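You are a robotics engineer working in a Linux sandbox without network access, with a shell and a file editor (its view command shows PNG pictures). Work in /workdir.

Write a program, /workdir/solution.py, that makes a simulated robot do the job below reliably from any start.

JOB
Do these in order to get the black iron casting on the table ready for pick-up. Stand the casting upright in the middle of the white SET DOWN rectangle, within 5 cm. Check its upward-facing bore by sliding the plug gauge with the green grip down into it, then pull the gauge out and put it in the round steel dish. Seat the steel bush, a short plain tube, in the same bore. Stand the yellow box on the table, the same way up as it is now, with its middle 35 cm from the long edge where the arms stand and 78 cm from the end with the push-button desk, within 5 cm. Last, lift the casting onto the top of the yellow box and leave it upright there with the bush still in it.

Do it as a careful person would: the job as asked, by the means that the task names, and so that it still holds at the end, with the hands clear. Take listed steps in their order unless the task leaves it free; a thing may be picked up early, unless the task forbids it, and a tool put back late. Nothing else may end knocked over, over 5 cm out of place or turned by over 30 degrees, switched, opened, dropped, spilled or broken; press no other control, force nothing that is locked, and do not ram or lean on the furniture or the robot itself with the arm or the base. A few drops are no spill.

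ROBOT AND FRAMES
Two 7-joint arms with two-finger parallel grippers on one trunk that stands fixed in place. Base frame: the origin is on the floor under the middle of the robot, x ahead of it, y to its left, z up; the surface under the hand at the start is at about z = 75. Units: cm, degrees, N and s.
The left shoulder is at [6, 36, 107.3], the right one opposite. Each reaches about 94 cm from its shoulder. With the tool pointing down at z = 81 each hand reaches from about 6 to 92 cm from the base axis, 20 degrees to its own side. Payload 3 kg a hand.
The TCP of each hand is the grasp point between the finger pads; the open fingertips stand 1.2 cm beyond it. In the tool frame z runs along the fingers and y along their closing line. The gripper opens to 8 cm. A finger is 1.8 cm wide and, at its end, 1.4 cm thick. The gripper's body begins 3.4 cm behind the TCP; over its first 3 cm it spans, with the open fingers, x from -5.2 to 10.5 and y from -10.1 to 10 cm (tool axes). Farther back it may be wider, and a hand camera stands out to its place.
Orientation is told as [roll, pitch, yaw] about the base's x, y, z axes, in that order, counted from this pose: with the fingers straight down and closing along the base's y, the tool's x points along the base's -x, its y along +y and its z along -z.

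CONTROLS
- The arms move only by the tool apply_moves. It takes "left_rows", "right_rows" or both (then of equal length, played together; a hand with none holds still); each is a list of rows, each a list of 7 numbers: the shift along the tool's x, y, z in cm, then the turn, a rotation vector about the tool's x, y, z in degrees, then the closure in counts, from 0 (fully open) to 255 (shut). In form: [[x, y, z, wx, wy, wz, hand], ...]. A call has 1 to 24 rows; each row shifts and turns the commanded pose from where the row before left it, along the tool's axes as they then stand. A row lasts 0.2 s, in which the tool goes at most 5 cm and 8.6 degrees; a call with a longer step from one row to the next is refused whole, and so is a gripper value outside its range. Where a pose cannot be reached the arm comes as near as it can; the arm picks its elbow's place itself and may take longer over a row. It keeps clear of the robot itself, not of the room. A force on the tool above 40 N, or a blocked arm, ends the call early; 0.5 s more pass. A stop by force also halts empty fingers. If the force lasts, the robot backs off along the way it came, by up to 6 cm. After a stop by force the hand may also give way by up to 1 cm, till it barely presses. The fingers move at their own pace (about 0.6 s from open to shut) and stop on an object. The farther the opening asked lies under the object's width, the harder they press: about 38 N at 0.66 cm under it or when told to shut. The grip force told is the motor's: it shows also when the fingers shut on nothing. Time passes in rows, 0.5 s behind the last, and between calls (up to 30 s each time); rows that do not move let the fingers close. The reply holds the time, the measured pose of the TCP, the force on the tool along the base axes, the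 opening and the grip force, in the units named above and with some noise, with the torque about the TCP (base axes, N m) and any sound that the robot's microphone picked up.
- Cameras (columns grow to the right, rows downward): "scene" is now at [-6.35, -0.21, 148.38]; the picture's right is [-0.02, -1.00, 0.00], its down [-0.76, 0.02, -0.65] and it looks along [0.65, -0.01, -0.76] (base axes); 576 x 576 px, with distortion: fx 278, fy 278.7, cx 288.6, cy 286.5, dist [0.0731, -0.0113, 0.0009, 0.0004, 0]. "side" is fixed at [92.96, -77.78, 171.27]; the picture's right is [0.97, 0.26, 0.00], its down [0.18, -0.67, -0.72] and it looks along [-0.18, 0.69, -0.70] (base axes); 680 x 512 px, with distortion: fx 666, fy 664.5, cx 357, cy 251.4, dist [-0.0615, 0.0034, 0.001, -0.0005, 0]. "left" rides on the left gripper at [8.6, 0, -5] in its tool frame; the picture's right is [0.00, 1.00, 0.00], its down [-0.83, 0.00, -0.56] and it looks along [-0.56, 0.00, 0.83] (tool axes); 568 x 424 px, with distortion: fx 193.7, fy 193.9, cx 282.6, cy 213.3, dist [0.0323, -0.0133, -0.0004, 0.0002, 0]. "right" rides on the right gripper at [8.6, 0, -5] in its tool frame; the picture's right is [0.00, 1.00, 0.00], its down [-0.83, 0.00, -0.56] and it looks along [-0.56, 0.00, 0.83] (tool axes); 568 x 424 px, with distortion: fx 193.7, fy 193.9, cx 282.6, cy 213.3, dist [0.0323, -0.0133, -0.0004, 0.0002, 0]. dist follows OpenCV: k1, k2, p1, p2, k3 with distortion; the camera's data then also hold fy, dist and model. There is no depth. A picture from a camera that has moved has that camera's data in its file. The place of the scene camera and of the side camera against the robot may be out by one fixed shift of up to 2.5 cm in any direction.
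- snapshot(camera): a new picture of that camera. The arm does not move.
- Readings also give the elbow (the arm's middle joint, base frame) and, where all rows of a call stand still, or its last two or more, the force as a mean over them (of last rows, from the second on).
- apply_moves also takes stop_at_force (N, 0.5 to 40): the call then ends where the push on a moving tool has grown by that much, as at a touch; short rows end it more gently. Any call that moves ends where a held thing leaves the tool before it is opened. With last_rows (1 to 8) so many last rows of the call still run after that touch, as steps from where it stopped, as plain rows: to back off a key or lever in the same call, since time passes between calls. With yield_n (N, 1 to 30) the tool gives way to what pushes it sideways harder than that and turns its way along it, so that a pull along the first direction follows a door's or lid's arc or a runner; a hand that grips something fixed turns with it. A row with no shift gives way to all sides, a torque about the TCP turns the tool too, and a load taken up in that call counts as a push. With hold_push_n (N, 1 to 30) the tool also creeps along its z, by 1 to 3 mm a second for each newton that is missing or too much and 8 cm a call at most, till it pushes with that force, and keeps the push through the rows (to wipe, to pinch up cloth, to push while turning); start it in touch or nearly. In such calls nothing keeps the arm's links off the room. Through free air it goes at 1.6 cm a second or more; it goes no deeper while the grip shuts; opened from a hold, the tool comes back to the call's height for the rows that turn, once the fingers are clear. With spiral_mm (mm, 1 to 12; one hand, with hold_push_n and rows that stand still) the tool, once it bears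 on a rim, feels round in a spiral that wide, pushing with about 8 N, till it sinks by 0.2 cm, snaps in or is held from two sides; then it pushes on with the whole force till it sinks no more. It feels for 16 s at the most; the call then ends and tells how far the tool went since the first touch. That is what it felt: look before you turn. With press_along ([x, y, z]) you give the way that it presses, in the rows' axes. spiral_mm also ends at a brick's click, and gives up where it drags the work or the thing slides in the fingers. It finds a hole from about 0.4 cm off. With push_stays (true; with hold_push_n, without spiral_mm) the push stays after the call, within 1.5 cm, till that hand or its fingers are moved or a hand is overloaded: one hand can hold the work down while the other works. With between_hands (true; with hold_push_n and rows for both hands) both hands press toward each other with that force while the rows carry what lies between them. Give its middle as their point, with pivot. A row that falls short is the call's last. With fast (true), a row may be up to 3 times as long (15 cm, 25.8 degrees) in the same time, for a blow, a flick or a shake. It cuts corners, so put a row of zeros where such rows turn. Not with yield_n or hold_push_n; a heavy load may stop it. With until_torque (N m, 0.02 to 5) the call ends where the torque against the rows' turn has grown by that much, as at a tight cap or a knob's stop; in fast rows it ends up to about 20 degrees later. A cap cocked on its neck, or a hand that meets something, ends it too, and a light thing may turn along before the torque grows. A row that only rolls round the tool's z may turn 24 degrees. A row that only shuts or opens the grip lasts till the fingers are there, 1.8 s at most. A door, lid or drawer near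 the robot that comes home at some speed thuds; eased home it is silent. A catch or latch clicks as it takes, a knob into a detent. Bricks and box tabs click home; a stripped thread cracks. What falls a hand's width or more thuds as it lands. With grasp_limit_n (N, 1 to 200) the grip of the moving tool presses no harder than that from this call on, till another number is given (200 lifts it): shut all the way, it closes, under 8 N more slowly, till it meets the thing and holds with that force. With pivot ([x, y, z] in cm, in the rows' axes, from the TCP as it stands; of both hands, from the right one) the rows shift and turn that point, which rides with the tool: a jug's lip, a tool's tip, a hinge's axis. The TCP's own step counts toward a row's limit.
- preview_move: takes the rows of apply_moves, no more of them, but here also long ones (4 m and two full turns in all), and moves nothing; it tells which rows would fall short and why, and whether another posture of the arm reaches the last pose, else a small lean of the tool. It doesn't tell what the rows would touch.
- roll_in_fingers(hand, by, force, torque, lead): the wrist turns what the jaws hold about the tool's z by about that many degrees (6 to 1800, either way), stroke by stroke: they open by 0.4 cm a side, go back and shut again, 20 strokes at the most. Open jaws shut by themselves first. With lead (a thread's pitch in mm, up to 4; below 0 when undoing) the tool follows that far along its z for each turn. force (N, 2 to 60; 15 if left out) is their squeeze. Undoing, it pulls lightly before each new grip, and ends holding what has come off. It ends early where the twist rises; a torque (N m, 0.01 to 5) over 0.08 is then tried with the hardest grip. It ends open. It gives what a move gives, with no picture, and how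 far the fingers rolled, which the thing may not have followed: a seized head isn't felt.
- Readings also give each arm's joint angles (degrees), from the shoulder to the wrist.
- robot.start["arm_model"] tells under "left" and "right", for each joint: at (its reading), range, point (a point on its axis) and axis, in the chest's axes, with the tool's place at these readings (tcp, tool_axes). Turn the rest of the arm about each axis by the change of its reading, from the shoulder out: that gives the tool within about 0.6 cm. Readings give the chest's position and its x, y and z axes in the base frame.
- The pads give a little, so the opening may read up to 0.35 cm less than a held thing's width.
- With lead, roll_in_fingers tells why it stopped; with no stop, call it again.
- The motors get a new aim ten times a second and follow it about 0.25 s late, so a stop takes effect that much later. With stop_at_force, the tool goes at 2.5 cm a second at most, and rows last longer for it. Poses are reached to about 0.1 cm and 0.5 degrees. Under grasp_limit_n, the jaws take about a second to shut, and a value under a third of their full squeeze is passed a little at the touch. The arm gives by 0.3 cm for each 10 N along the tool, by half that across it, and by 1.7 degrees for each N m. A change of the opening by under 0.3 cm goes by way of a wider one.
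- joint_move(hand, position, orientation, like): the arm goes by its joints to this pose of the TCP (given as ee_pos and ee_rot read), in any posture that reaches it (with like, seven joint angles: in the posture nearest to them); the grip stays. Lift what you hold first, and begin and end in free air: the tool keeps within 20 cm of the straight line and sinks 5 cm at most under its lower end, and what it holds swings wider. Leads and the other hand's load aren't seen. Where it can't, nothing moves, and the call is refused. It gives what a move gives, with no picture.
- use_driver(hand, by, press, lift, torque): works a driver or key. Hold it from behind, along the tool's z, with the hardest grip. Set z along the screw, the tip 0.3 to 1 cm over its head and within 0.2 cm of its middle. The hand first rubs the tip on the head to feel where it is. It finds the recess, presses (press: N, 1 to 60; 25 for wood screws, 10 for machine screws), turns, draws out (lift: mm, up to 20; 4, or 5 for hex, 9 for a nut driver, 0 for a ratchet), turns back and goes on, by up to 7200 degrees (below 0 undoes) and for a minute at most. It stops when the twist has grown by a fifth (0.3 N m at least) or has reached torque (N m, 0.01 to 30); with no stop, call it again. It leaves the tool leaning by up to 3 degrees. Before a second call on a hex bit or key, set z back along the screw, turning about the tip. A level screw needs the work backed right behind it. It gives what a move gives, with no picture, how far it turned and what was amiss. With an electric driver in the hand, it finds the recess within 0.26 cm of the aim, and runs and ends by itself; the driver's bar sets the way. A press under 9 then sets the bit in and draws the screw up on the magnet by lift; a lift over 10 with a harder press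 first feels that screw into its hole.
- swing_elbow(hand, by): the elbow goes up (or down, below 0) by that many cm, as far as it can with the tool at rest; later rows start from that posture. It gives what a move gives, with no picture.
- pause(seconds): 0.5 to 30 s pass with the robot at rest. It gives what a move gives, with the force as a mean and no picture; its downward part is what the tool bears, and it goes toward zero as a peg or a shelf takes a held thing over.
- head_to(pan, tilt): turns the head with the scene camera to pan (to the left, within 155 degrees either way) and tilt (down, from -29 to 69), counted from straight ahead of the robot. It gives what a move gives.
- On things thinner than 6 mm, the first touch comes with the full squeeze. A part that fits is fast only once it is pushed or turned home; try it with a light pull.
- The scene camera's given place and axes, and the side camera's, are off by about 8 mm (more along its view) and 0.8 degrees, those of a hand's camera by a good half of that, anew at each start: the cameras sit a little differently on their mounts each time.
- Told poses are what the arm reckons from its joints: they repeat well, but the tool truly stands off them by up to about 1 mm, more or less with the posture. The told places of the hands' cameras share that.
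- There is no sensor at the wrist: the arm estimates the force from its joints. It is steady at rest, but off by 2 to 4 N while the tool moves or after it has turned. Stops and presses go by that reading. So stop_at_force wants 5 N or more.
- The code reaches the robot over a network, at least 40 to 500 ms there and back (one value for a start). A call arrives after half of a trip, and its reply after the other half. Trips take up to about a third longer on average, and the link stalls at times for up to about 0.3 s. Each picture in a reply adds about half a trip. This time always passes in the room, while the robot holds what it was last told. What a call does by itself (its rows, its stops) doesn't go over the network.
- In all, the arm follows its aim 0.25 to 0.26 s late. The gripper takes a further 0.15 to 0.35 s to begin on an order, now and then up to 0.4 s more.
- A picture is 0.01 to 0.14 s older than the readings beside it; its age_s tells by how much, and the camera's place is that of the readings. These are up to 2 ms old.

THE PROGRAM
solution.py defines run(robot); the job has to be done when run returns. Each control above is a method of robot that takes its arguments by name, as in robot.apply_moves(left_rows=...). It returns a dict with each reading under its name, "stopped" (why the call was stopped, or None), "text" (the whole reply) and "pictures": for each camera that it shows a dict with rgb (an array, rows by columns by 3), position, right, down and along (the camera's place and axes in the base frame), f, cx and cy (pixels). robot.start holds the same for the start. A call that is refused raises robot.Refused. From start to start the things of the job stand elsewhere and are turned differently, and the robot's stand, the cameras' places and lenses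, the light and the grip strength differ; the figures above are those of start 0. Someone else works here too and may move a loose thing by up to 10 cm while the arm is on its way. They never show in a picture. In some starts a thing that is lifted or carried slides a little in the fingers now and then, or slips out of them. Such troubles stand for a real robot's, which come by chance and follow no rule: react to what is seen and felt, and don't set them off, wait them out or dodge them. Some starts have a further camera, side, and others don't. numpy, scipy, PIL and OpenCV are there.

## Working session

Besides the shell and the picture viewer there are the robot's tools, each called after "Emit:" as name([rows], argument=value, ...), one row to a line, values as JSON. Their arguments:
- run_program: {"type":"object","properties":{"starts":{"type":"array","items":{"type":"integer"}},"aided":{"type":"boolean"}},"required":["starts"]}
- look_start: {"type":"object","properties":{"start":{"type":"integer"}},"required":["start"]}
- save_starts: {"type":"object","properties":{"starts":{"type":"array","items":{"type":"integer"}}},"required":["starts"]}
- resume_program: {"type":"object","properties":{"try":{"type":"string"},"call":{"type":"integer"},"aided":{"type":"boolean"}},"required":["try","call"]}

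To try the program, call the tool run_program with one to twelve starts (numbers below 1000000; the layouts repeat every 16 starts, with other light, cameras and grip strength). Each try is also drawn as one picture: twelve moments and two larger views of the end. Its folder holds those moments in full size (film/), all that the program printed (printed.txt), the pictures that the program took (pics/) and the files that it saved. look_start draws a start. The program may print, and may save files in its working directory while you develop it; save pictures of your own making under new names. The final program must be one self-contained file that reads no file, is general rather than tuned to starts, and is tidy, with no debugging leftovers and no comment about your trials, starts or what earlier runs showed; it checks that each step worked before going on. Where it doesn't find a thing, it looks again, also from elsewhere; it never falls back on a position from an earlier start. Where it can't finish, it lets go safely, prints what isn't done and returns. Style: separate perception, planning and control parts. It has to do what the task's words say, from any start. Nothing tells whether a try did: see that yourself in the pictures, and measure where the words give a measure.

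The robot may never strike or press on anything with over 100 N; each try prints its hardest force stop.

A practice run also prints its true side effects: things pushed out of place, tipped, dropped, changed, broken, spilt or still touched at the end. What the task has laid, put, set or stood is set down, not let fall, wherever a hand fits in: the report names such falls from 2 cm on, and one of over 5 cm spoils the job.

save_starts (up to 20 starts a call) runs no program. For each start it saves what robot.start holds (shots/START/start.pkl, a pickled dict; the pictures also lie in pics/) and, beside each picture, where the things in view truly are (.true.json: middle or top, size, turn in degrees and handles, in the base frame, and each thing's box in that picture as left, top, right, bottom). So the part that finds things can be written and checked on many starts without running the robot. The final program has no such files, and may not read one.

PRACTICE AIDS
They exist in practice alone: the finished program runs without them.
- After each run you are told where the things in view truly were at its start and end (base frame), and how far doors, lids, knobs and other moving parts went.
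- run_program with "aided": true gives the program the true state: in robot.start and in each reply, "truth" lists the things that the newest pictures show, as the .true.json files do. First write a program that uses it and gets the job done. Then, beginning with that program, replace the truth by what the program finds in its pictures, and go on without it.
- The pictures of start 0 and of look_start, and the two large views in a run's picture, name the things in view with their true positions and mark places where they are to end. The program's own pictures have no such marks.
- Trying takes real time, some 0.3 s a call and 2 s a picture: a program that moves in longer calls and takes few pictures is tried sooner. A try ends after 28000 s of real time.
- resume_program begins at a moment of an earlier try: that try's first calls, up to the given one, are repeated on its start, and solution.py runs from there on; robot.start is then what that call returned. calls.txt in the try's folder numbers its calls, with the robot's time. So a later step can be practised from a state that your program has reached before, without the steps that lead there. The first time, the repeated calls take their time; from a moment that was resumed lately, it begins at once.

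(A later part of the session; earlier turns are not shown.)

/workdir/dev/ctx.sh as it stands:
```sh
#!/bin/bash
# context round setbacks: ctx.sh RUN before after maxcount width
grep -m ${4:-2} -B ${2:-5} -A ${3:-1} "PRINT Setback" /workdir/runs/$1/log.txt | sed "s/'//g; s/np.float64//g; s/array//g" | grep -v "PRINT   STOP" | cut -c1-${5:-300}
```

Emit:
run_program(starts=[1,2,3,4,5,6,7,8], aided=true)

```text
start 1: the program ran to its end; ended at 625 s after 356 calls; force stops 0; side effects: none; picture: runs/027_start1/film.png
truly, at the start (base frame, cm): iron casting middle [53.2, -23.8, 79.9], turned -111.0 degrees; fixture table set-down area top [66.0, 12.0, 75.0], turned -180.0 degrees; plug gauge middle [45.0, 11.5, 80.2], turned 77.0 degrees; bore top [54.1, -20.4, 76.2], turned -111.0 degrees; steel parts dish middle [41.0, 28.8, 77.1], turned -31.0 degrees; steel bush middle [75.6, -13.7, 77.6], turned 36.0 degrees; yellow box middle [78.0, -32.6, 85.8], turned 0.0 degrees; fixture table top [88.0, -2.0, 75.0], turned -180.0 degrees
truly, at the end (base frame, cm): iron casting middle [65.8, -25.0, 101.5], turned -59.0 degrees; fixture table set-down area top [66.0, 12.0, 75.0], turned -180.0 degrees; plug gauge middle [41.1, 28.8, 81.6], turned -164.0 degrees; bore top [63.7, -22.2, 97.8], turned -59.0 degrees; steel parts dish middle [41.0, 28.8, 77.1], turned -31.0 degrees; steel bush middle [63.8, -22.2, 100.4], turned 51.0 degrees; yellow box middle [65.0, -24.9, 85.8], turned 1.0 degrees; fixture table top [88.0, -2.0, 75.0], turned -180.0 degrees; outer green start button middle [62.5, 43.7, 81.8], slid to -0.0 (shut 0.0, open 0.4); blue reset button middle [68.5, 43.7, 81.8], slid to -0.0 (shut 0.0, open 0.4)
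truly, parts that move: outer green start button slides from 0 (shut) to 4 (open) mm: -0 at the start, -0 to -0 on the way, -0 at the end; blue reset button slides from 0 (shut) to 4 (open) mm: -0 at the start, -0 to -0 on the way, -0 at the end; marking punch slides from 0 (shut) to 52 (open) mm: 0 at the start, 0 to 0 on the way, 0 at the end; red emergency stop slides from 0 (shut) to 8 (open) mm: 0 at the start, 0 to 0 on the way, 0 at the end; power switch turns from 0 (shut) to 90 (open) degrees: 90 at the start, 90 to 90 on the way, 90 at the end; pressure knob turns from 0 (shut) to 240 (open) degrees: 150 at the start, 150 to 150 on the way, 150 at the end; inner green start button slides from 0 (shut) to 4 (open) mm: -0 at the start, -0 to -0 on the way, -0 at the end
  aside box [ 77.95 -32.72  75.    -0.09] [array([ 77.95, -38.72,  75.  ,  -0.09])]
Setback: the casting did not come up
Setback: the box is not to be seen
The job is done.

start 2: the program ran to its end; ended at 448 s after 251 calls; force stops 0; side effects: none; picture: runs/027_start2/film.png
truly, at the start (base frame, cm): iron casting middle [51.6, -10.9, 79.9], turned 166.0 degrees; fixture table set-down area top [66.0, 12.0, 75.0], turned 180.0 degrees; plug gauge middle [49.6, 17.7, 80.2], turned -98.0 degrees; bore top [55.1, -11.4, 76.2], turned 166.0 degrees; steel parts dish middle [45.5, 31.0, 77.1], turned -124.0 degrees; steel bush middle [68.2, -1.4, 77.6], turned -152.0 degrees; yellow box middle [83.0, -36.9, 85.8], turned 2.0 degrees; fixture table top [88.0, -2.0, 75.0], turned 180.0 degrees
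truly, at the end (base frame, cm): iron casting middle [65.1, -24.9, 101.5], turned 120.0 degrees; fixture table set-down area top [66.0, 12.0, 75.0], turned 180.0 degrees; plug gauge middle [45.8, 31.1, 81.6], turned -169.0 degrees; bore top [67.2, -27.7, 97.8], turned 120.0 degrees; steel parts dish middle [45.5, 31.0, 77.1], turned -124.0 degrees; steel bush middle [67.2, -27.7, 100.4], turned -3.0 degrees; yellow box middle [64.4, -25.0, 85.8], turned 0.0 degrees; fixture table top [88.0, -2.0, 75.0], turned 180.0 degrees; outer green start button middle [62.5, 43.7, 81.8], slid to -0.0 (shut 0.0, open 0.4); blue reset button middle [68.5, 43.7, 81.8], slid to -0.0 (shut 0.0, open 0.4)
truly, parts that move: outer green start button slides from 0 (shut) to 4 (open) mm: -0 at the start, -0 to -0 on the way, -0 at the end; blue reset button slides from 0 (shut) to 4 (open) mm: -0 at the start, -0 to -0 on the way, -0 at the end; red emergency stop slides from 0 (shut) to 8 (open) mm: 0 at the start, 0 to 0 on the way, 0 at the end; power switch turns from 0 (shut) to 90 (open) degrees: 90 at the start, 90 to 90 on the way, 90 at the end
  SLID plug gauge [ 0.31  0.08 -0.03] 0
The job is done.

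start 3: the program ran to its end; ended at 507 s after 285 calls; force stops 0; side effects: none; picture: runs/027_start3/film.png
truly, at the start (base frame, cm): iron casting middle [50.4, -27.7, 79.9], turned 81.0 degrees; fixture table set-down area top [61.0, 17.0, 75.0], turned -180.0 degrees; plug gauge middle [46.6, 7.5, 80.2], turned 87.0 degrees; bore top [50.3, -31.2, 76.2], turned 81.0 degrees; steel parts dish middle [32.7, 10.7, 77.1], turned -153.0 degrees; steel bush middle [58.8, 2.7, 77.6], turned 114.0 degrees; yellow box middle [73.0, -28.4, 85.8], turned 0.0 degrees; fixture table top [83.0, 3.0, 75.0], turned -180.0 degrees
truly, at the end (base frame, cm): iron casting middle [60.7, -19.5, 101.5], turned 90.0 degrees; fixture table set-down area top [61.0, 17.0, 75.0], turned -180.0 degrees; plug gauge middle [32.7, 10.7, 81.6], turned -3.0 degrees; bore top [61.1, -23.0, 97.8], turned 90.0 degrees; steel parts dish middle [32.7, 10.7, 77.1], turned -153.0 degrees; steel bush middle [61.2, -23.0, 100.4], turned 99.0 degrees; yellow box middle [60.0, -19.5, 85.8], turned 0.0 degrees; fixture table top [83.0, 3.0, 75.0], turned -180.0 degrees; outer green start button middle [57.5, 48.7, 81.8], slid to -0.0 (shut 0.0, open 0.4); blue reset button middle [63.5, 48.7, 81.8], slid to -0.0 (shut 0.0, open 0.4); red emergency stop middle [70.5, 48.7, 83.6], slid to 0.0 (shut 0.0, open 0.8)
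truly, parts that move: outer green start button slides from 0 (shut) to 4 (open) mm: -0 at the start, -0 to -0 on the way, -0 at the end; blue reset button slides from 0 (shut) to 4 (open) mm: -0 at the start, -0 to -0 on the way, -0 at the end; red emergency stop slides from 0 (shut) to 8 (open) mm: 0 at the start, 0 to 0 on the way, 0 at the end; power switch turns from 0 (shut) to 90 (open) degrees: 90 at the start, 90 to 90 on the way, 90 at the end; pressure knob turns from 0 (shut) to 240 (open) degrees: 150 at the start, 150 to 150 on the way, 150 at the end
  aside box [ 73.04 -28.33  75.     0.63] [array([ 77.04, -34.33,  75.  ,   0.63])]
The job is done.

start 4: the program ran to its end; ended at 650 s after 323 calls; force stops 0; side effects: none; picture: runs/027_start4/film.png
truly, at the start (base frame, cm): iron casting middle [36.1, -23.7, 79.9], turned 27.0 degrees; fixture table set-down area top [61.0, 17.0, 75.0], turned 180.0 degrees; plug gauge middle [44.5, 17.2, 80.2], turned -153.0 degrees; bore top [33.1, -25.6, 76.2], turned 27.0 degrees; steel parts dish middle [37.5, 30.6, 77.1], turned -178.0 degrees; steel bush middle [71.7, -6.2, 77.6], turned 110.0 degrees; yellow box middle [71.9, -29.0, 85.8], turned -1.0 degrees; fixture table top [83.0, 3.0, 75.0], turned 180.0 degrees
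truly, at the end (base frame, cm): iron casting middle [60.7, -20.1, 101.5], turned -91.0 degrees; fixture table set-down area top [61.0, 17.0, 75.0], turned 180.0 degrees; plug gauge middle [37.4, 30.6, 81.6], turned -4.0 degrees; bore top [60.3, -16.6, 97.8], turned -91.0 degrees; steel parts dish middle [37.5, 30.6, 77.1], turned -178.0 degrees; steel bush middle [60.4, -16.6, 100.4], turned -151.0 degrees; yellow box middle [59.8, -19.9, 85.8], turned -1.0 degrees; fixture table top [83.0, 3.0, 75.0], turned 180.0 degrees; outer green start button middle [57.5, 48.7, 81.8], slid to -0.0 (shut 0.0, open 0.4); blue reset button middle [63.5, 48.7, 81.8], slid to -0.0 (shut 0.0, open 0.4); red emergency stop middle [70.5, 48.7, 83.6], slid to 0.0 (shut 0.0, open 0.8)
truly, parts that move: outer green start button slides from 0 (shut) to 4 (open) mm: -0 at the start, -0 to -0 on the way, -0 at the end; blue reset button slides from 0 (shut) to 4 (open) mm: -0 at the start, -0 to -0 on the way, -0 at the end; red emergency stop slides from 0 (shut) to 8 (open) mm: 0 at the start, 0 to 0 on the way, 0 at the end; power switch turns from 0 (shut) to 90 (open) degrees: 90 at the start, 90 to 90 on the way, 90 at the end; inner green start button slides from 0 (shut) to 4 (open) mm: -0 at the start, -0 to -0 on the way, -0 at the end; pressure knob turns from 0 (shut) to 240 (open) degrees: 150 at the start, 150 to 150 on the way, 150 at the end
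Setback: the gauge did not go down into the bore
  MOVED seat_bush bush [71.86 -6.57 75.    0.  ] -> [68.21 -2.48 75.    0.  ] t383
The job is done.

start 5: the program ran to its end; ended at 749 s after 368 calls; force stops 0; side effects: none; picture: runs/027_start5/film.png
truly, at the start (base frame, cm): iron casting middle [46.3, 7.2, 79.9], turned -100.0 degrees; fixture table set-down area top [61.0, 22.0, 75.0], turned 180.0 degrees; plug gauge middle [34.0, 2.5, 80.2], turned -103.0 degrees; bore top [46.5, 10.7, 76.2], turned -100.0 degrees; steel parts dish middle [32.4, 25.5, 77.1], turned -91.0 degrees; steel bush middle [78.3, 3.0, 77.6], turned 69.0 degrees; yellow box middle [81.4, -34.9, 85.8], turned 180.0 degrees; fixture table top [83.0, 8.0, 75.0], turned 180.0 degrees
truly, at the end (base frame, cm): iron casting middle [59.1, -14.9, 101.5], turned -89.0 degrees; fixture table set-down area top [61.0, 22.0, 75.0], turned 180.0 degrees; plug gauge middle [32.7, 25.4, 81.6], turned 48.0 degrees; bore top [58.7, -11.4, 97.8], turned -89.0 degrees; steel parts dish middle [32.4, 25.5, 77.1], turned -91.0 degrees; steel bush middle [58.8, -11.4, 100.4], turned 129.0 degrees; yellow box middle [60.0, -14.9, 85.8], turned -179.0 degrees; fixture table top [83.0, 8.0, 75.0], turned 180.0 degrees; outer green start button middle [57.5, 53.7, 81.8], slid to -0.0 (shut 0.0, open 0.4); blue reset button middle [63.5, 53.7, 81.8], slid to -0.0 (shut 0.0, open 0.4)
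truly, parts that move: outer green start button slides from 0 (shut) to 4 (open) mm: -0 at the start, -0 to -0 on the way, -0 at the end; blue reset button slides from 0 (shut) to 4 (open) mm: -0 at the start, -0 to -0 on the way, -0 at the end; marking punch slides from 0 (shut) to 52 (open) mm: 0 at the start, 0 to 0 on the way, 0 at the end; red emergency stop slides from 0 (shut) to 8 (open) mm: 0 at the start, 0 to 0 on the way, 0 at the end; power switch turns from 0 (shut) to 90 (open) degrees: 90 at the start, 90 to 90 on the way, 90 at the end; pressure knob turns from 0 (shut) to 240 (open) degrees: 150 at the start, 150 to 150 on the way, 150 at the end; inner green start button slides from 0 (shut) to 4 (open) mm: -0 at the start, -0 to -0 on the way, -0 at the end
Setback: the box is not to be seen
  aside gauge [33.91  2.48 75.    0.  ] [array([33.91, -5.52, 75.  ,  0.  ])]
Setback: the hand cannot bring the gauge to the dish
  POSTURE t332 gauge_to_dish right [  37    4   11  145    0   43 -178] [ -36   31   80  143  -39   52 -149]
The job is done.

start 6: the program ran to its end; ended at 1203 s after 776 calls; force stops 0; side effects: none; picture: runs/027_start6/film.png
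truly, at the start (base frame, cm): iron casting middle [43.0, -6.2, 79.9], turned -90.0 degrees; fixture table set-down area top [61.0, 12.0, 75.0], turned 180.0 degrees; plug gauge middle [50.4, 16.0, 80.2], turned -73.0 degrees; bore top [42.6, -2.7, 76.2], turned -90.0 degrees; steel parts dish middle [34.1, 26.5, 77.1], turned -142.0 degrees; steel bush middle [68.5, -4.2, 77.6], turned -22.0 degrees; yellow box middle [73.0, -27.2, 85.8], turned 0.0 degrees; fixture table top [83.0, -2.0, 75.0], turned 180.0 degrees
truly, at the end (base frame, cm): iron casting middle [61.0, 12.3, 79.9], turned -90.0 degrees; fixture table set-down area top [61.0, 12.0, 75.0], turned 180.0 degrees; plug gauge middle [42.7, 12.6, 80.2], turned -118.0 degrees; bore top [60.6, 15.8, 76.2], turned -90.0 degrees; steel parts dish middle [34.1, 26.5, 77.1], turned -142.0 degrees; steel bush middle [68.5, -4.2, 77.6], turned -22.0 degrees; yellow box middle [73.0, -27.2, 85.8], turned 0.0 degrees; fixture table top [83.0, -2.0, 75.0], turned 180.0 degrees; outer green start button middle [57.5, 43.7, 81.8], slid to -0.0 (shut 0.0, open 0.4); blue reset button middle [63.5, 43.7, 81.8], slid to -0.0 (shut 0.0, open 0.4); red emergency stop middle [70.5, 43.7, 83.6], slid to 0.0 (shut 0.0, open 0.8)
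truly, parts that move: outer green start button slides from 0 (shut) to 4 (open) mm: -0 at the start, -0 to -0 on the way, -0 at the end; blue reset button slides from 0 (shut) to 4 (open) mm: -0 at the start, -0 to -0 on the way, -0 at the end; red emergency stop slides from 0 (shut) to 8 (open) mm: 0 at the start, 0 to 0 on the way, 0 at the end; power switch turns from 0 (shut) to 90 (open) degrees: 90 at the start, 90 to 90 on the way, 90 at the end
Setback: the hand cannot bring the gauge to the dish
  NOREACH gauge_to_dish
  NOREACH gauge_to_dish
  NOREACH gauge_to_dish
  NOREACH gauge_to_dish
Setback: the hand cannot bring the gauge to the dish
  NOREACH gauge_to_dish
  NOREACH gauge_to_dish
  NOREACH gauge_to_dish
  NOREACH gauge_to_dish
Setback: the hand cannot bring the gauge to the dish
  NOREACH gauge_to_dish
  NOREACH gauge_to_dish
  NOREACH gauge_to_dish
Setback: the hand cannot bring the gauge to the dish
  NOREACH gauge_to_dish
  NOREACH gauge_to_dish
  NOREACH gauge_to_dish
Setback: the hand cannot bring the gauge to the dish
  NOREACH gauge_to_dish
  NOREACH gauge_to_dish
  NOREACH gauge_to_dish
Setback: the hand cannot bring the gauge to the dish
  NOREACH gauge_to_dish
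  NOREACH gauge_to_dish
  NOREACH gauge_to_dish
  NOREACH gauge_to_dish
Setback: the hand cannot bring the gauge to the dish
  NOREACH gauge_to_dish
  NOREACH gauge_to_dish
  NOREACH gauge_to_dish
  NOREACH gauge_to_dish
Setback: the hand cannot bring the gauge to the dish
  NOREACH gauge_to_dish
  NOREACH gauge_to_dish
  NOREACH gauge_to_dish
  NOREACH gauge_to_dish
Setback: the hand cannot bring the gauge to the dish
  NOREACH gauge_to_dish
  NOREACH gauge_to_dish
  NOREACH gauge_to_dish
Setback: the hand cannot bring the gauge to the dish
  NOREACH gauge_to_dish
  NOREACH gauge_to_dish
  NOREACH gauge_to_dish
  NOREACH gauge_to_dish
Setback: the hand cannot bring the gauge to the dish
Not done: putting the gauge in the dish; seating the bush; standing the box in its place; lifting the casting onto the box

start 7: the program ran to its end; ended at 604 s after 384 calls; force stops 0; side effects: none; picture: runs/027_start7/film.png
truly, at the start (base frame, cm): iron casting middle [44.9, -9.5, 79.9], turned 142.0 degrees; fixture table set-down area top [56.0, 12.0, 75.0], turned -180.0 degrees; plug gauge middle [43.0, 16.0, 80.2], turned -154.0 degrees; bore top [47.9, -11.3, 76.2], turned 142.0 degrees; steel parts dish middle [37.7, 41.4, 77.1], turned -42.0 degrees; steel bush middle [61.2, -10.3, 77.6], turned -88.0 degrees; yellow box middle [68.0, -27.8, 85.8], turned 0.0 degrees; fixture table top [78.0, -2.0, 75.0], turned -180.0 degrees
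truly, at the end (base frame, cm): iron casting middle [55.6, -24.8, 101.5], turned 89.0 degrees; fixture table set-down area top [56.0, 12.0, 75.0], turned -180.0 degrees; plug gauge middle [37.9, 41.4, 81.6], turned -79.0 degrees; bore top [55.9, -28.3, 97.8], turned 89.0 degrees; steel parts dish middle [37.7, 41.4, 77.1], turned -42.0 degrees; steel bush middle [56.0, -28.4, 100.4], turned -133.0 degrees; yellow box middle [54.7, -24.9, 85.8], turned -1.0 degrees; fixture table top [78.0, -2.0, 75.0], turned -180.0 degrees; outer green start button middle [52.5, 43.7, 81.8], slid to -0.0 (shut 0.0, open 0.4); blue reset button middle [58.5, 43.7, 81.8], slid to -0.0 (shut 0.0, open 0.4); red emergency stop middle [65.5, 43.7, 83.6], slid to 0.0 (shut 0.0, open 0.8); power switch middle [72.5, 43.7, 82.4], turned to 90.0 degrees (shut 0.0, open 90.0)
truly, parts that move: outer green start button slides from 0 (shut) to 4 (open) mm: -0 at the start, -0 to -0 on the way, -0 at the end; blue reset button slides from 0 (shut) to 4 (open) mm: -0 at the start, -0 to -0 on the way, -0 at the end; red emergency stop slides from 0 (shut) to 8 (open) mm: 0 at the start, 0 to 0 on the way, 0 at the end; power switch turns from 0 (shut) to 90 (open) degrees: 90 at the start, 90 to 90 on the way, 90 at the end; inner green start button slides from 0 (shut) to 4 (open) mm: -0 at the start, -0 to -0 on the way, -0 at the end
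Setback: the gauge did not go down into the bore
Setback: the gauge did not go down into the bore
The job is done.

start 8: the program ran to its end; ended at 537 s after 279 calls; force stops 0; side effects: none; picture: runs/027_start8/film.png
truly, at the start (base frame, cm): iron casting middle [48.2, -22.1, 79.9], turned -63.0 degrees; fixture table set-down area top [66.0, 17.0, 75.0], turned -180.0 degrees; plug gauge middle [53.0, 12.1, 80.2], turned 135.0 degrees; bore top [46.3, -19.1, 76.2], turned -63.0 degrees; steel parts dish middle [48.0, 30.8, 77.1], turned 91.0 degrees; steel bush middle [70.6, -8.5, 77.6], turned 40.0 degrees; yellow box middle [84.4, -37.0, 85.8], turned 91.0 degrees; fixture table top [88.0, 3.0, 75.0], turned -180.0 degrees
truly, at the end (base frame, cm): iron casting middle [64.7, -19.3, 101.5], turned -61.0 degrees; fixture table set-down area top [66.0, 17.0, 75.0], turned -180.0 degrees; plug gauge middle [47.9, 30.7, 81.6], turned -151.0 degrees; bore top [62.7, -16.4, 97.8], turned -61.0 degrees; steel parts dish middle [48.0, 30.8, 77.1], turned 91.0 degrees; steel bush middle [62.6, -16.3, 100.4], turned 39.0 degrees; yellow box middle [64.9, -20.1, 85.8], turned 89.0 degrees; fixture table top [88.0, 3.0, 75.0], turned -180.0 degrees; outer green start button middle [62.5, 48.7, 81.8], slid to -0.0 (shut 0.0, open 0.4); blue reset button middle [68.5, 48.7, 81.8], slid to -0.0 (shut 0.0, open 0.4)
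truly, parts that move: outer green start button slides from 0 (shut) to 4 (open) mm: -0 at the start, -0 to -0 on the way, -0 at the end; blue reset button slides from 0 (shut) to 4 (open) mm: -0 at the start, -0 to -0 on the way, -0 at the end; red emergency stop slides from 0 (shut) to 8 (open) mm: 0 at the start, 0 to 0 on the way, 0 at the end; power switch turns from 0 (shut) to 90 (open) degrees: 90 at the start, 90 to 90 on the way, 90 at the end; marking punch slides from 0 (shut) to 52 (open) mm: 0 at the start, 0 to 0 on the way, 0 at the end
Setback: the box is not to be seen
The job is done.
```

```bash
cd /workdir; echo == 1; dev/ctx.sh 027_start1 10 3 1 330; echo == 4; dev/ctx.sh 027_start4 10 1 1 260; echo == 7; dev/ctx.sh 027_start7 9 1 2 260
```

```text
== 1
find [casting] -> [ 54.15 -20.46  75.   248.65] (0.1s)
   t134 travel (l, [58.42, -21.89, 92.38], [249.0, 42.0], F, [-1, -2, 2], w, 3.82, 0, q, [23, 49, 26, 79, 30, 45, -92]) (r, [49.06, -23.87, 88.24], [429.0, 28.0], F, [0, -1, 1], w, 3.81, 0, q, [-44, 4, 59, 151, 63, 21, -112]) 
   t137 feel (l, [58.44, -21.85, 88.39], [249.0, 42.0], F, [1, 1, 1], w, 3.82, 0, q, [23, 53, 26, 78, 30, 43, -94]) (r, [49.12, -23.85, 84.19], [429.0, 28.0], F, [1, 1, 0], w, 3.81, 0, q, [-41, 17, 56, 150, 61, 10, -116]) 
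find [casting] -> [ 54.14 -20.55  75.   248.43] (0.1s)
find [casting] -> [ 54.12 -20.46  75.   248.57] (0.1s)
   t139 travel (l, [58.48, -21.85, 88.41], [248.0, 42.0], F, [2, 1, 1], w, 3.82, 0, q, [23, 53, 26, 78, 29, 43, -94]) (r, [49.05, -23.84, 84.16], [429.0, 28.0], F, [0, 1, -1], w, 3.81, 0, q, [-41, 17, 56, 150, 62, 10, -116]) 
   t142 feel (l, [58.43, -21.95, 83.4], [248.0, 42.0], F, [-1, 1, 0], w, 3.82, 0, q, [25, 58, 25, 76, 31, 41, -98]) (r, [49.02, -23.83, 79.25], [429.0, 28.0], F, [0, 0, 0], w, 3.81, 0, q, [-40, 31, 54, 147, 62, -1, -123]) 
   t146 set_opening (l, [58.42, -21.93, 83.39], [248.0, 42.0], F, [-2, 1, -1], w, 1.62, 4, q, [25, 58, 25, 76, 31, 41, -98]) (r, [49.02, -23.83, 79.25], [429.0, 28.0], F, [1, 0, -1], w, 1.9, 6, q, [-40, 31, 54, 147, 62, -1, -123]) 
   t149 set_opening (l, [58.42, -21.92, 83.39], [248.0, 42.0], F, [0, 0, -1], w, 1.6, 26, q, [25, 58, 25, 76, 31, 40, -98]) (r, [49.02, -23.82, 79.25], [429.0, 28.0], F, [0, -1, 1], w, 1.9, 23, q, [-40, 31, 54, 147, 62, -1, -123]) 
   t151 move_casting (l, [58.46, -21.94, 85.01], [248.0, 42.0], F, [0, 2, -24], w, 1.63, 26, q, [24, 56, 25, 77, 30, 41, -97]) (r, [49.16, -23.86, 81.36], [429.0, 28.0], F, [1, 0, 3], w, 1.89, 26, q, [-41, 26, 56, 148, 62, 3, -120]) 
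PRINT Setback: the casting did not come up
   t152 move_casting (l, [58.42, -21.94, 85.08], [248.0, 42.0], F, [0, 3, -21], w, 1.63, 26, q, [24, 56, 25, 77, 31, 41, -97]) (r, [49.13, -23.87, 81.32], [429.0, 28.0], F, [2, 0, 3], w, 1.89, 26, q, [-41, 26, 56, 148, 62, 3, -120]) 
   t153 feel (l, [58.49, -21.88, 84.89], [248.0, 42.0], F, [2, 2, -20], w, 1.6, 25, q, [24, 56, 25, 77, 31, 41, -98]) (r, [49.05, -23.87, 81.16], [429.0, 28.0], F, [-4, -1, 0], w, 1.89, 26, q, [-41, 26, 56, 148, 62, 2, -120]) stopped in row 2 (right hand): the force on the tool changed by as much as was asked; the commanded pose
   t155 travel (l, [58.55, -21.81, 84.78], [248.0, 42.0], F, [3, 6, -18], w, 1.6, 26, q, [24, 56, 25, 77, 30, 41, -98]) (r, [49.08, -23.83, 81.11], [429.0, 28.0], F, [-3, 0, 5], w, 1.89, 26, q, [-40, 26, 56, 148, 62, 3, -120]) 
== 4
   t182 set_opening (l, [44.7, 16.97, 84.41], [-60.0, 0.0], F, [0, -2, -2], w, 3.14, 35, q, [18, 7, 8, 151, -2, 22, -32]) 
   t184 travel (l, [44.68, 16.99, 87.37], [-60.0, 0.0], F, [-3, 0, -5], w, 3.14, 35, q, [18, 2, 9, 151, 0, 27, -34]) 
confirmed [left] -> (1.7, [([58.97, 20.09, 92.  , 15.  ,  0.  ]), ([58.97, 20.09, 92.  , 15.  ,  0.  ]), ([58.97, 20.09, 85.6 , 15.  ,  0.  ]), ([58.97, 20.09, 90.6 , 15.  ,  0.  ])]) (0.0s)
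   t189 travel (l, [58.98, 20.08, 92.05], [15.0, 0.0], F, [-4, -2, -4], w, 3.14, 35, q, [15, 13, 2, 126, 0, 41, 32]) 
find [casting] -> [ 59.    20.14  75.   -59.79] (0.1s)
held plug gauge [-0.28 -0.08 -0.05] 0
   t191 travel (l, [58.98, 20.09, 92.05], [15.0, 0.0], F, [-4, -2, -4], w, 3.14, 35, q, [15, 13, 2, 126, 0, 41, 32]) 
   t192 travel (l, [59.08, 20.23, 92.06], [15.0, 0.0], F, [-4, -2, -5], w, 3.14, 35, q, [14, 13, 2, 126, 0, 41, 32]) 
   t194 feel (l, [59.07, 20.19, 89.42], [15.0, 0.0], F, [2, 2, -2], w, 3.14, 35, q, [15, 16, 2, 126, 0, 38, 32]) stopped in row 7 (left hand): the force on the tool changed by as much as was asked; the commanded pose now lies on the rows line, as far along as 
   t202 search_hole (l, [59.38, 20.01, 88.34], [15.0, -0.0], F, [3, -1, -2], w, 3.14, 35, q, [15, 18, 2, 125, -2, 38, 33]) stopped in row 12 (left hand): it sank and bears again, or is held from two sides; the commanded pose is now the measured one
PRINT Setback: the gauge did not go down into the bore
   t204 travel (l, [59.43, 19.97, 90.36], [15.0, -0.0], F, [2, 0, -2], w, 3.14, 35, q, [15, 16, 2, 125, -1, 40, 32]) 
== 7
   t142 travel (l, [43.1, 15.8, 87.42], [-60.0, 0.0], F, [0, 1, -2], w, 3.14, 24, q, [19, 1, 10, 152, 0, 27, -31]) 
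confirmed [left] -> (2.6, [([  56.5 ,    8.56,   96.9 , -165.  ,    0.  ]), ([  56.5 ,    8.56,   92.  , -165.  ,    0.  ]), ([  56.5 ,    8.56,   85.6 , -165.  ,    0.  ]), ([  56.5 ,    8.56,   90.6 , -165.  ,    0.  ])]) (0.0s)
   t149 travel (l, [56.51, 8.58, 92.09], [-165.0, 0.0], F, [-4, 0, -4], w, 3.14, 24, q, [19, 16, 9, 122, -4, 43, -134]) 
find [casting] -> [56.43  8.51 75.   90.34] (0.1s)
held plug gauge [0.29 0.02 0.01] 0
   t150 travel (l, [56.4, 8.48, 91.99], [-165.0, 0.0], F, [-4, 0, -5], w, 3.14, 23, q, [20, 16, 9, 122, -4, 42, -134]) 
   t151 travel (l, [56.41, 8.49, 92.0], [-165.0, 0.0], F, [-4, 0, -5], w, 3.14, 24, q, [20, 16, 9, 122, -4, 42, -134]) 
   t153 feel (l, [56.48, 8.53, 89.38], [-165.0, 0.0], F, [1, 0, -4], w, 3.14, 24, q, [19, 19, 9, 122, -5, 39, -133]) stopped in row 8 (left hand): the force on the tool changed by as much as was asked; the commanded pose now lies on the rows line, as far along
   t165 search_hole (l, [56.13, 8.62, 88.02], [-165.0, 0.0], F, [1, 1, -1], w, 3.14, 24, q, [19, 20, 10, 122, -5, 38, -132]) stopped in row 12 (left hand): it sank and bears again, or is held from two sides; the commanded pose is now the measured one
PRINT Setback: the gauge did not go down into the bore
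   t166 travel (l, [56.09, 8.65, 90.44], [-165.0, 0.0], F, [1, 3, -4], w, 3.11, 23, q, [18, 18, 10, 122, -4, 41, -133]) 
--
   t254 set_opening (l, [43.53, 15.48, 84.47], [-60.0, 0.0], F, [0, 0, -1], w, 3.14, 24, q, [18, 7, 10, 151, -3, 22, -29]) 
   t255 travel (l, [43.48, 15.5, 87.43], [-60.0, 0.0], F, [2, -1, -2], w, 3.14, 25, q, [18, 2, 10, 151, -1, 27, -31]) 
confirmed [left] -> (2.6, [([  56.23,    8.56,   96.9 , -165.  ,    0.  ]), ([  56.23,    8.56,   92.  , -165.  ,    0.  ]), ([  56.23,    8.56,   85.6 , -165.  ,    0.  ]), ([  56.23,    8.56,   90.6 , -165.  ,    0.  ])]) (0.0s)
   t262 travel (l, [56.19, 8.58, 92.0], [-165.0, 0.0], F, [-3, 0, -4], w, 3.14, 24, q, [19, 16, 10, 122, -4, 43, -134]) 
find [casting] -> [56.19  8.48 75.   89.19] (0.1s)
held plug gauge [ 0.21  0.02 -0.  ] 0
   t263 travel (l, [56.21, 8.48, 92.0], [-165.0, 0.0], F, [-3, 0, -4], w, 3.14, 24, q, [19, 16, 10, 122, -4, 43, -133]) 
   t265 feel (l, [56.24, 8.47, 89.45], [-165.0, 0.0], F, [0, -1, -2], w, 3.14, 24, q, [19, 19, 10, 122, -5, 40, -133]) stopped in row 8 (left hand): the force on the tool changed by as much as was asked; the commanded pose now lies on the rows line, as far alo
   t268 search_hole (l, [56.11, 8.48, 88.36], [-165.0, -0.0], F, [1, -1, -2], w, 3.14, 24, q, [19, 20, 10, 123, -6, 38, -132]) stopped in row 11 (left hand): it sank and bears again, or is held from two sides; the commanded pose is now the measured one
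PRINT Setback: the gauge did not go down into the bore
   t269 travel (l, [56.1, 8.44, 90.39], [-165.0, -0.0], F, [1, -1, -4], w, 3.14, 24, q, [19, 17, 10, 123, -5, 40, -132]) 
```

```bash
cd /workdir; echo == 5; dev/ctx.sh 027_start5 7 8 2 220; echo == 6; dev/ctx.sh 027_start6 18 3 2 220
```

```text
== 5
confirmed [right] -> (0.3, [([ 43.83,  -0.94, 107.  ,  10.  ,  -5.  ]), ([ 43.83,  -0.94, 107.  ,  10.  ,  -5.  ])]) (0.0s)
   t39 travel (r, [43.81, -0.99, 107.02], [10.0, -5.0], F, [0, 0, -1], w, 8.0, 0, q, [6, -4, 36, 122, 5, 66, 29]) 
confirmed [right] -> (0.4, [([ 49.83,   1.06, 107.  ,  90.  ,   0.  ]), ([ 49.83,   1.06, 107.  ,  90.  ,   0.  ])]) (0.0s)
   t43 travel (r, [49.81, 1.05, 106.99], [90.0, 0.0], F, [-2, -4, -3], w, 8.0, 0, q, [6, 6, 36, 113, -3, 63, -48]) 
confirmed [right] -> (0.4, [([ 51.83,   6.06, 107.  , 165.  ,   0.  ]), ([ 51.83,   6.06, 107.  , 165.  ,   0.  ])]) (0.0s)
   t48 travel (r, [51.88, 6.05, 106.99], [165.0, 0.0], F, [-2, -4, -4], w, 8.0, 0, q, [3, 18, 44, 101, -13, 66, -114]) 
find [box] -> None (2.4s)
PRINT Setback: the box is not to be seen
STEP survey
confirmed [right] -> (0.5, [([ 42., -44., 113.,  40.,   0.]), ([ 42., -44., 113.,  40.,   0.])]) (0.0s)
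   t57 travel (r, [42.05, -44.06, 112.98], [40.0, 0.0], F, [1, -1, -2], w, 8.0, 0, q, [-34, -36, 18, 142, 11, 72, -63]) 
   t59 swing right [ 42. -44. 113.  40.   0.] [-34 -36  18 142  11  72 -63] -> [  2 -35 -12 143  -7  72 -46] 2.2s
confirmed [left] -> (0.6, [([ 51.01,  11.  , 107.  ,  35.  ,   0.  ]), ([ 51.01,  11.  , 107.  ,  35.  ,   0.  ])]) (0.0s)
   t63 travel (l, [51.02, 10.98, 106.93], [35.0, 0.0], F, [-1, -1, -2], w, 8.0, 0, q, [5, -6, 24, 125, 3, 61, 62]) 
confirmed [left] -> (0.3, [([ 51.01,   8.  , 107.  , -35.  , -10.  ]), ([ 51.01,   8.  , 107.  , -35.  , -10.  ])]) (0.0s)
   t67 travel (l, [51.02, 8.08, 106.89], [-35.0, -10.0], F, [0, 1, -3], w, 8.0, 0, q, [8, 3, 24, 113, -2, 74, -2]) 
--
   t307 travel (r, [60.52, 25.43, 92.23], [90.0, 12.0], F, [1, -1, -1], w, 3.15, 22, q, [50, 59, -6, 51, 15, 62, -49]) 
   t310 feel (r, [60.59, 25.4, 89.38], [90.0, 12.0], F, [-1, 0, -2], w, 3.15, 22, q, [50, 61, -6, 51, 15, 60, -50]) stopped in row 8 (right hand): the force on the tool changed by as much as was asked; the commanded pose
   t319 search_hole (r, [60.49, 25.15, 85.79], [91.0, 12.0], F, [0, -1, -1], w, 3.15, 22, q, [49, 63, -4, 53, 15, 56, -51]) stopped in row 12 (right hand): it sank and bears again, or is held from two sides; the commande
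   t321 travel (r, [60.56, 25.32, 90.8], [91.0, 12.0], F, [0, 0, -4], w, 3.15, 22, q, [49, 59, -4, 53, 14, 60, -50]) 
check_bore [] -> None (7.1s)
STEP gauge_to_dish
confirmed [right] -> None (0.0s)
PRINT Setback: the hand cannot bring the gauge to the dish
confirmed [right] -> (4.1, [([ 33.98,  -5.51,  97.06, 225.  ,  12.  ]), ([ 33.98,  -5.51,  87.56, 225.  ,  12.  ]), ([ 33.98,  -5.51,  84.56, 225.  ,  12.  ]), ([ 33.98,  -5.51,  89.56, 225.  ,  12.  ])]) (0.0s)
PRINT   POSTURE t332 gauge_to_dish right [  37    4   11  145    0   43 -178] [ -36   31   80  143  -39   52 -149]
   t332 travel (r, [33.98, -5.32, 87.29], [225.0, 12.0], F, [0, 0, -2], w, 3.15, 22, q, [-36, 31, 80, 143, -39, 52, -149]) 
   t333 travel (r, [33.94, -5.54, 87.28], [225.0, 12.0], F, [0, 1, -3], w, 3.15, 22, q, [-37, 31, 80, 143, -39, 52, -149]) 
   t336 feel (r, [33.92, -5.49, 84.61], [225.0, 12.0], F, [0, -2, -2], w, 3.15, 22, q, [-30, 32, 73, 143, -43, 49, -147]) stopped in row 7 (right hand): the force on the tool changed by as much as was asked; the commande
   t338 set_opening (r, [33.92, -5.48, 84.62], [225.0, 12.0], F, [0, -1, 0], w, 4.15, 0, q, [-30, 32, 73, 143, -43, 49, -147]) 
   t341 travel (r, [33.88, -5.57, 95.65], [225.0, 12.0], F, [-1, -2, -1], w, 4.15, 0, q, [-54, 33, 102, 141, -34, 64, -151]) 
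confirmed [right] -> (1.2, [([ 38.11,  -3.13,  98.99, 210.  ,  10.  ]), ([ 38.11,  -3.13,  98.99, 210.  ,  10.  ])]) (0.0s)
== 6
find [gauge] -> [50.4  16.19 75.    0.  ] (0.3s)
   t154 travel (r, [50.4, 16.22, 88.26], [90.0, 12.0], F, [-1, 1, -1], w, 5.59, 0, q, [34, 34, 15, 103, -1, 35, -43]) 
find [gauge] -> [50.37 16.12 75.    0.  ] (0.4s)
   t155 travel (r, [50.36, 16.12, 88.26], [90.0, 12.0], F, [-1, 0, -1], w, 5.59, 0, q, [34, 34, 15, 104, -1, 35, -43]) 
   t157 feel (r, [50.34, 16.1, 84.59], [90.0, 12.0], F, [1, 1, 2], w, 5.59, 0, q, [35, 38, 15, 103, -2, 31, -43]) 
   t160 set_opening (r, [50.34, 16.1, 84.57], [90.0, 12.0], F, [1, 0, 1], w, 3.12, 33, q, [35, 38, 15, 103, -2, 31, -43]) 
   t161 travel (r, [50.33, 16.13, 87.62], [90.0, 12.0], F, [0, 0, -2], w, 3.12, 33, q, [34, 35, 16, 104, -1, 34, -43]) 
confirmed [right] -> (1.7, [([60.64, 15.89, 92.16, 15.  , 12.  ]), ([60.64, 15.89, 92.16, 15.  , 12.  ]), ([60.64, 15.89, 85.76, 15.  , 12.  ]), ([60.64, 15.89, 90.76, 15.  , 12.  ])]) (0.0s)
   t166 travel (r, [60.69, 15.87, 92.2], [15.0, 12.0], F, [-1, -2, -3], w, 3.12, 33, q, [51, 41, -8, 84, -1, 45, 30]) 
find [casting] -> [ 60.68  15.86  75.   269.98] (0.1s)
held plug gauge [-0.19 -0.07  0.06] 0
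   t167 travel (r, [60.68, 15.87, 92.21], [15.0, 12.0], F, [0, -2, -3], w, 3.12, 33, q, [51, 41, -8, 84, -1, 45, 30]) 
   t170 feel (r, [60.75, 15.87, 87.54], [15.0, 12.0], F, [1, 0, 0], w, 3.12, 33, q, [50, 45, -8, 85, -1, 40, 31]) stopped in row 12 (right hand): the force on the tool changed by as much as was asked; the commanded pose 
   t174 search_hole (r, [60.76, 15.87, 85.78], [15.0, 12.0], F, [2, 1, -1], w, 3.12, 33, q, [50, 46, -8, 84, -1, 39, 31]) stopped in row 12 (right hand): it sank and bears again, or is held from two sides; the commanded 
   t176 travel (r, [60.77, 15.84, 90.71], [15.0, 12.0], F, [0, 0, -1], w, 3.12, 33, q, [50, 42, -8, 84, -1, 44, 31]) 
check_bore [] -> None (7.2s)
STEP gauge_to_dish
confirmed [right] -> None (0.0s)
PRINT Setback: the hand cannot bring the gauge to the dish
confirmed [right] -> (2.4, [([43.44, 12.12, 97.06, 45.  , 12.  ]), ([43.44, 12.12, 87.56, 45.  , 12.  ]), ([43.44, 12.12, 84.56, 45.  , 12.  ]), ([43.44, 12.12, 89.56, 45.  , 12.  ])]) (0.0s)
   t180 travel (r, [43.46, 12.06, 87.63], [45.0, 12.0], F, [-1, 0, -1], w, 3.12, 33, q, [51, 23, 1, 123, -5, 22, 12]) 
   t181 travel (r, [43.5, 12.28, 87.65], [45.0, 12.0], F, [1, -1, 0], w, 3.12, 33, q, [51, 23, 1, 123, -5, 23, 11]) 
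--
   t260 swing right [ 42. -44. 113.  40.   0.] [  2 -35 -13 143  -7  72 -46] -> [  2 -35 -12 143  -7  72 -46] 0.9s
hold_for [gauge] -> Hold(name=gauge, side=right, tilt=-24, height=(9.66231752793934), width=3.2) (3.1s)
confirmed [right] -> (0.7, [([ 43.31,  12.07, 107.  , -15.  , -24.  ]), ([ 43.31,  12.07,  93.66, -15.  , -24.  ]), ([ 43.31,  12.07,  84.66, -15.  , -24.  ])]) (0.0s)
   t266 set_opening (r, [42.0, -43.96, 113.03], [40.0, 0.0], F, [-1, 2, -2], w, 5.62, 0, q, [2, -35, -13, 143, -7, 72, -46]) 
   t270 travel (r, [43.25, 12.14, 93.68], [-15.0, -24.0], F, [-1, -2, -3], w, 5.62, 0, q, [24, 28, 26, 104, 11, 63, 57]) 
find [gauge] -> [43.38 12.13 75.    0.  ] (0.1s)
   t272 travel (r, [43.33, 12.17, 88.35], [-15.0, -24.0], F, [1, -1, -3], w, 5.62, 0, q, [25, 33, 24, 104, 10, 57, 56]) 
find [gauge] -> [43.4  12.16 75.    0.  ] (0.1s)
   t273 travel (r, [43.32, 12.17, 88.36], [-15.0, -24.0], F, [2, -1, -2], w, 5.62, 0, q, [25, 33, 24, 104, 10, 57, 56]) 
   t274 travel (r, [43.46, 12.15, 88.34], [-15.0, -24.0], F, [1, -1, -2], w, 5.62, 0, q, [25, 33, 24, 104, 10, 58, 56]) 
   t276 feel (r, [43.45, 12.12, 84.67], [-15.0, -24.0], F, [-2, -1, 0], w, 5.62, 0, q, [26, 36, 23, 104, 9, 54, 56]) 
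   t278 set_opening (r, [43.46, 12.11, 84.68], [-15.0, -24.0], F, [-2, 0, -1], w, 3.09, 33, q, [26, 36, 23, 104, 9, 54, 55]) 
   t280 travel (r, [43.46, 12.16, 87.72], [-15.0, -24.0], F, [-1, 0, -3], w, 3.09, 33, q, [26, 33, 24, 104, 10, 57, 56]) 
PRINT   NOREACH gauge_to_dish
PRINT   NOREACH gauge_to_dish
PRINT   NOREACH gauge_to_dish
PRINT   NOREACH gauge_to_dish
confirmed [right] -> None (0.0s)
PRINT Setback: the hand cannot bring the gauge to the dish
   t282 travel (r, [43.45, 12.16, 90.7], [-15.0, -24.0], F, [-1, -2, -3], w, 3.09, 33, q, [25, 30, 24, 104, 10, 60, 56]) 
confirmed [right] -> (0.6, [([ 43.4 ,  12.16,  87.66, -15.  , -24.  ]), ([ 43.4 ,  12.16,  87.66, -15.  , -24.  ]), ([ 43.4 ,  12.16,  84.66, -15.  , -24.  ]), ([ 43.4 ,  12.16,  89.66, -15.  , -24.  ])]) (0.0s)
   t284 travel (r, [43.4, 12.17, 87.71], [-15.0, -24.0], F, [-2, -2, -2], w, 3.09, 33, q, [24, 34, 26, 104, 8, 57, 57]) 
```

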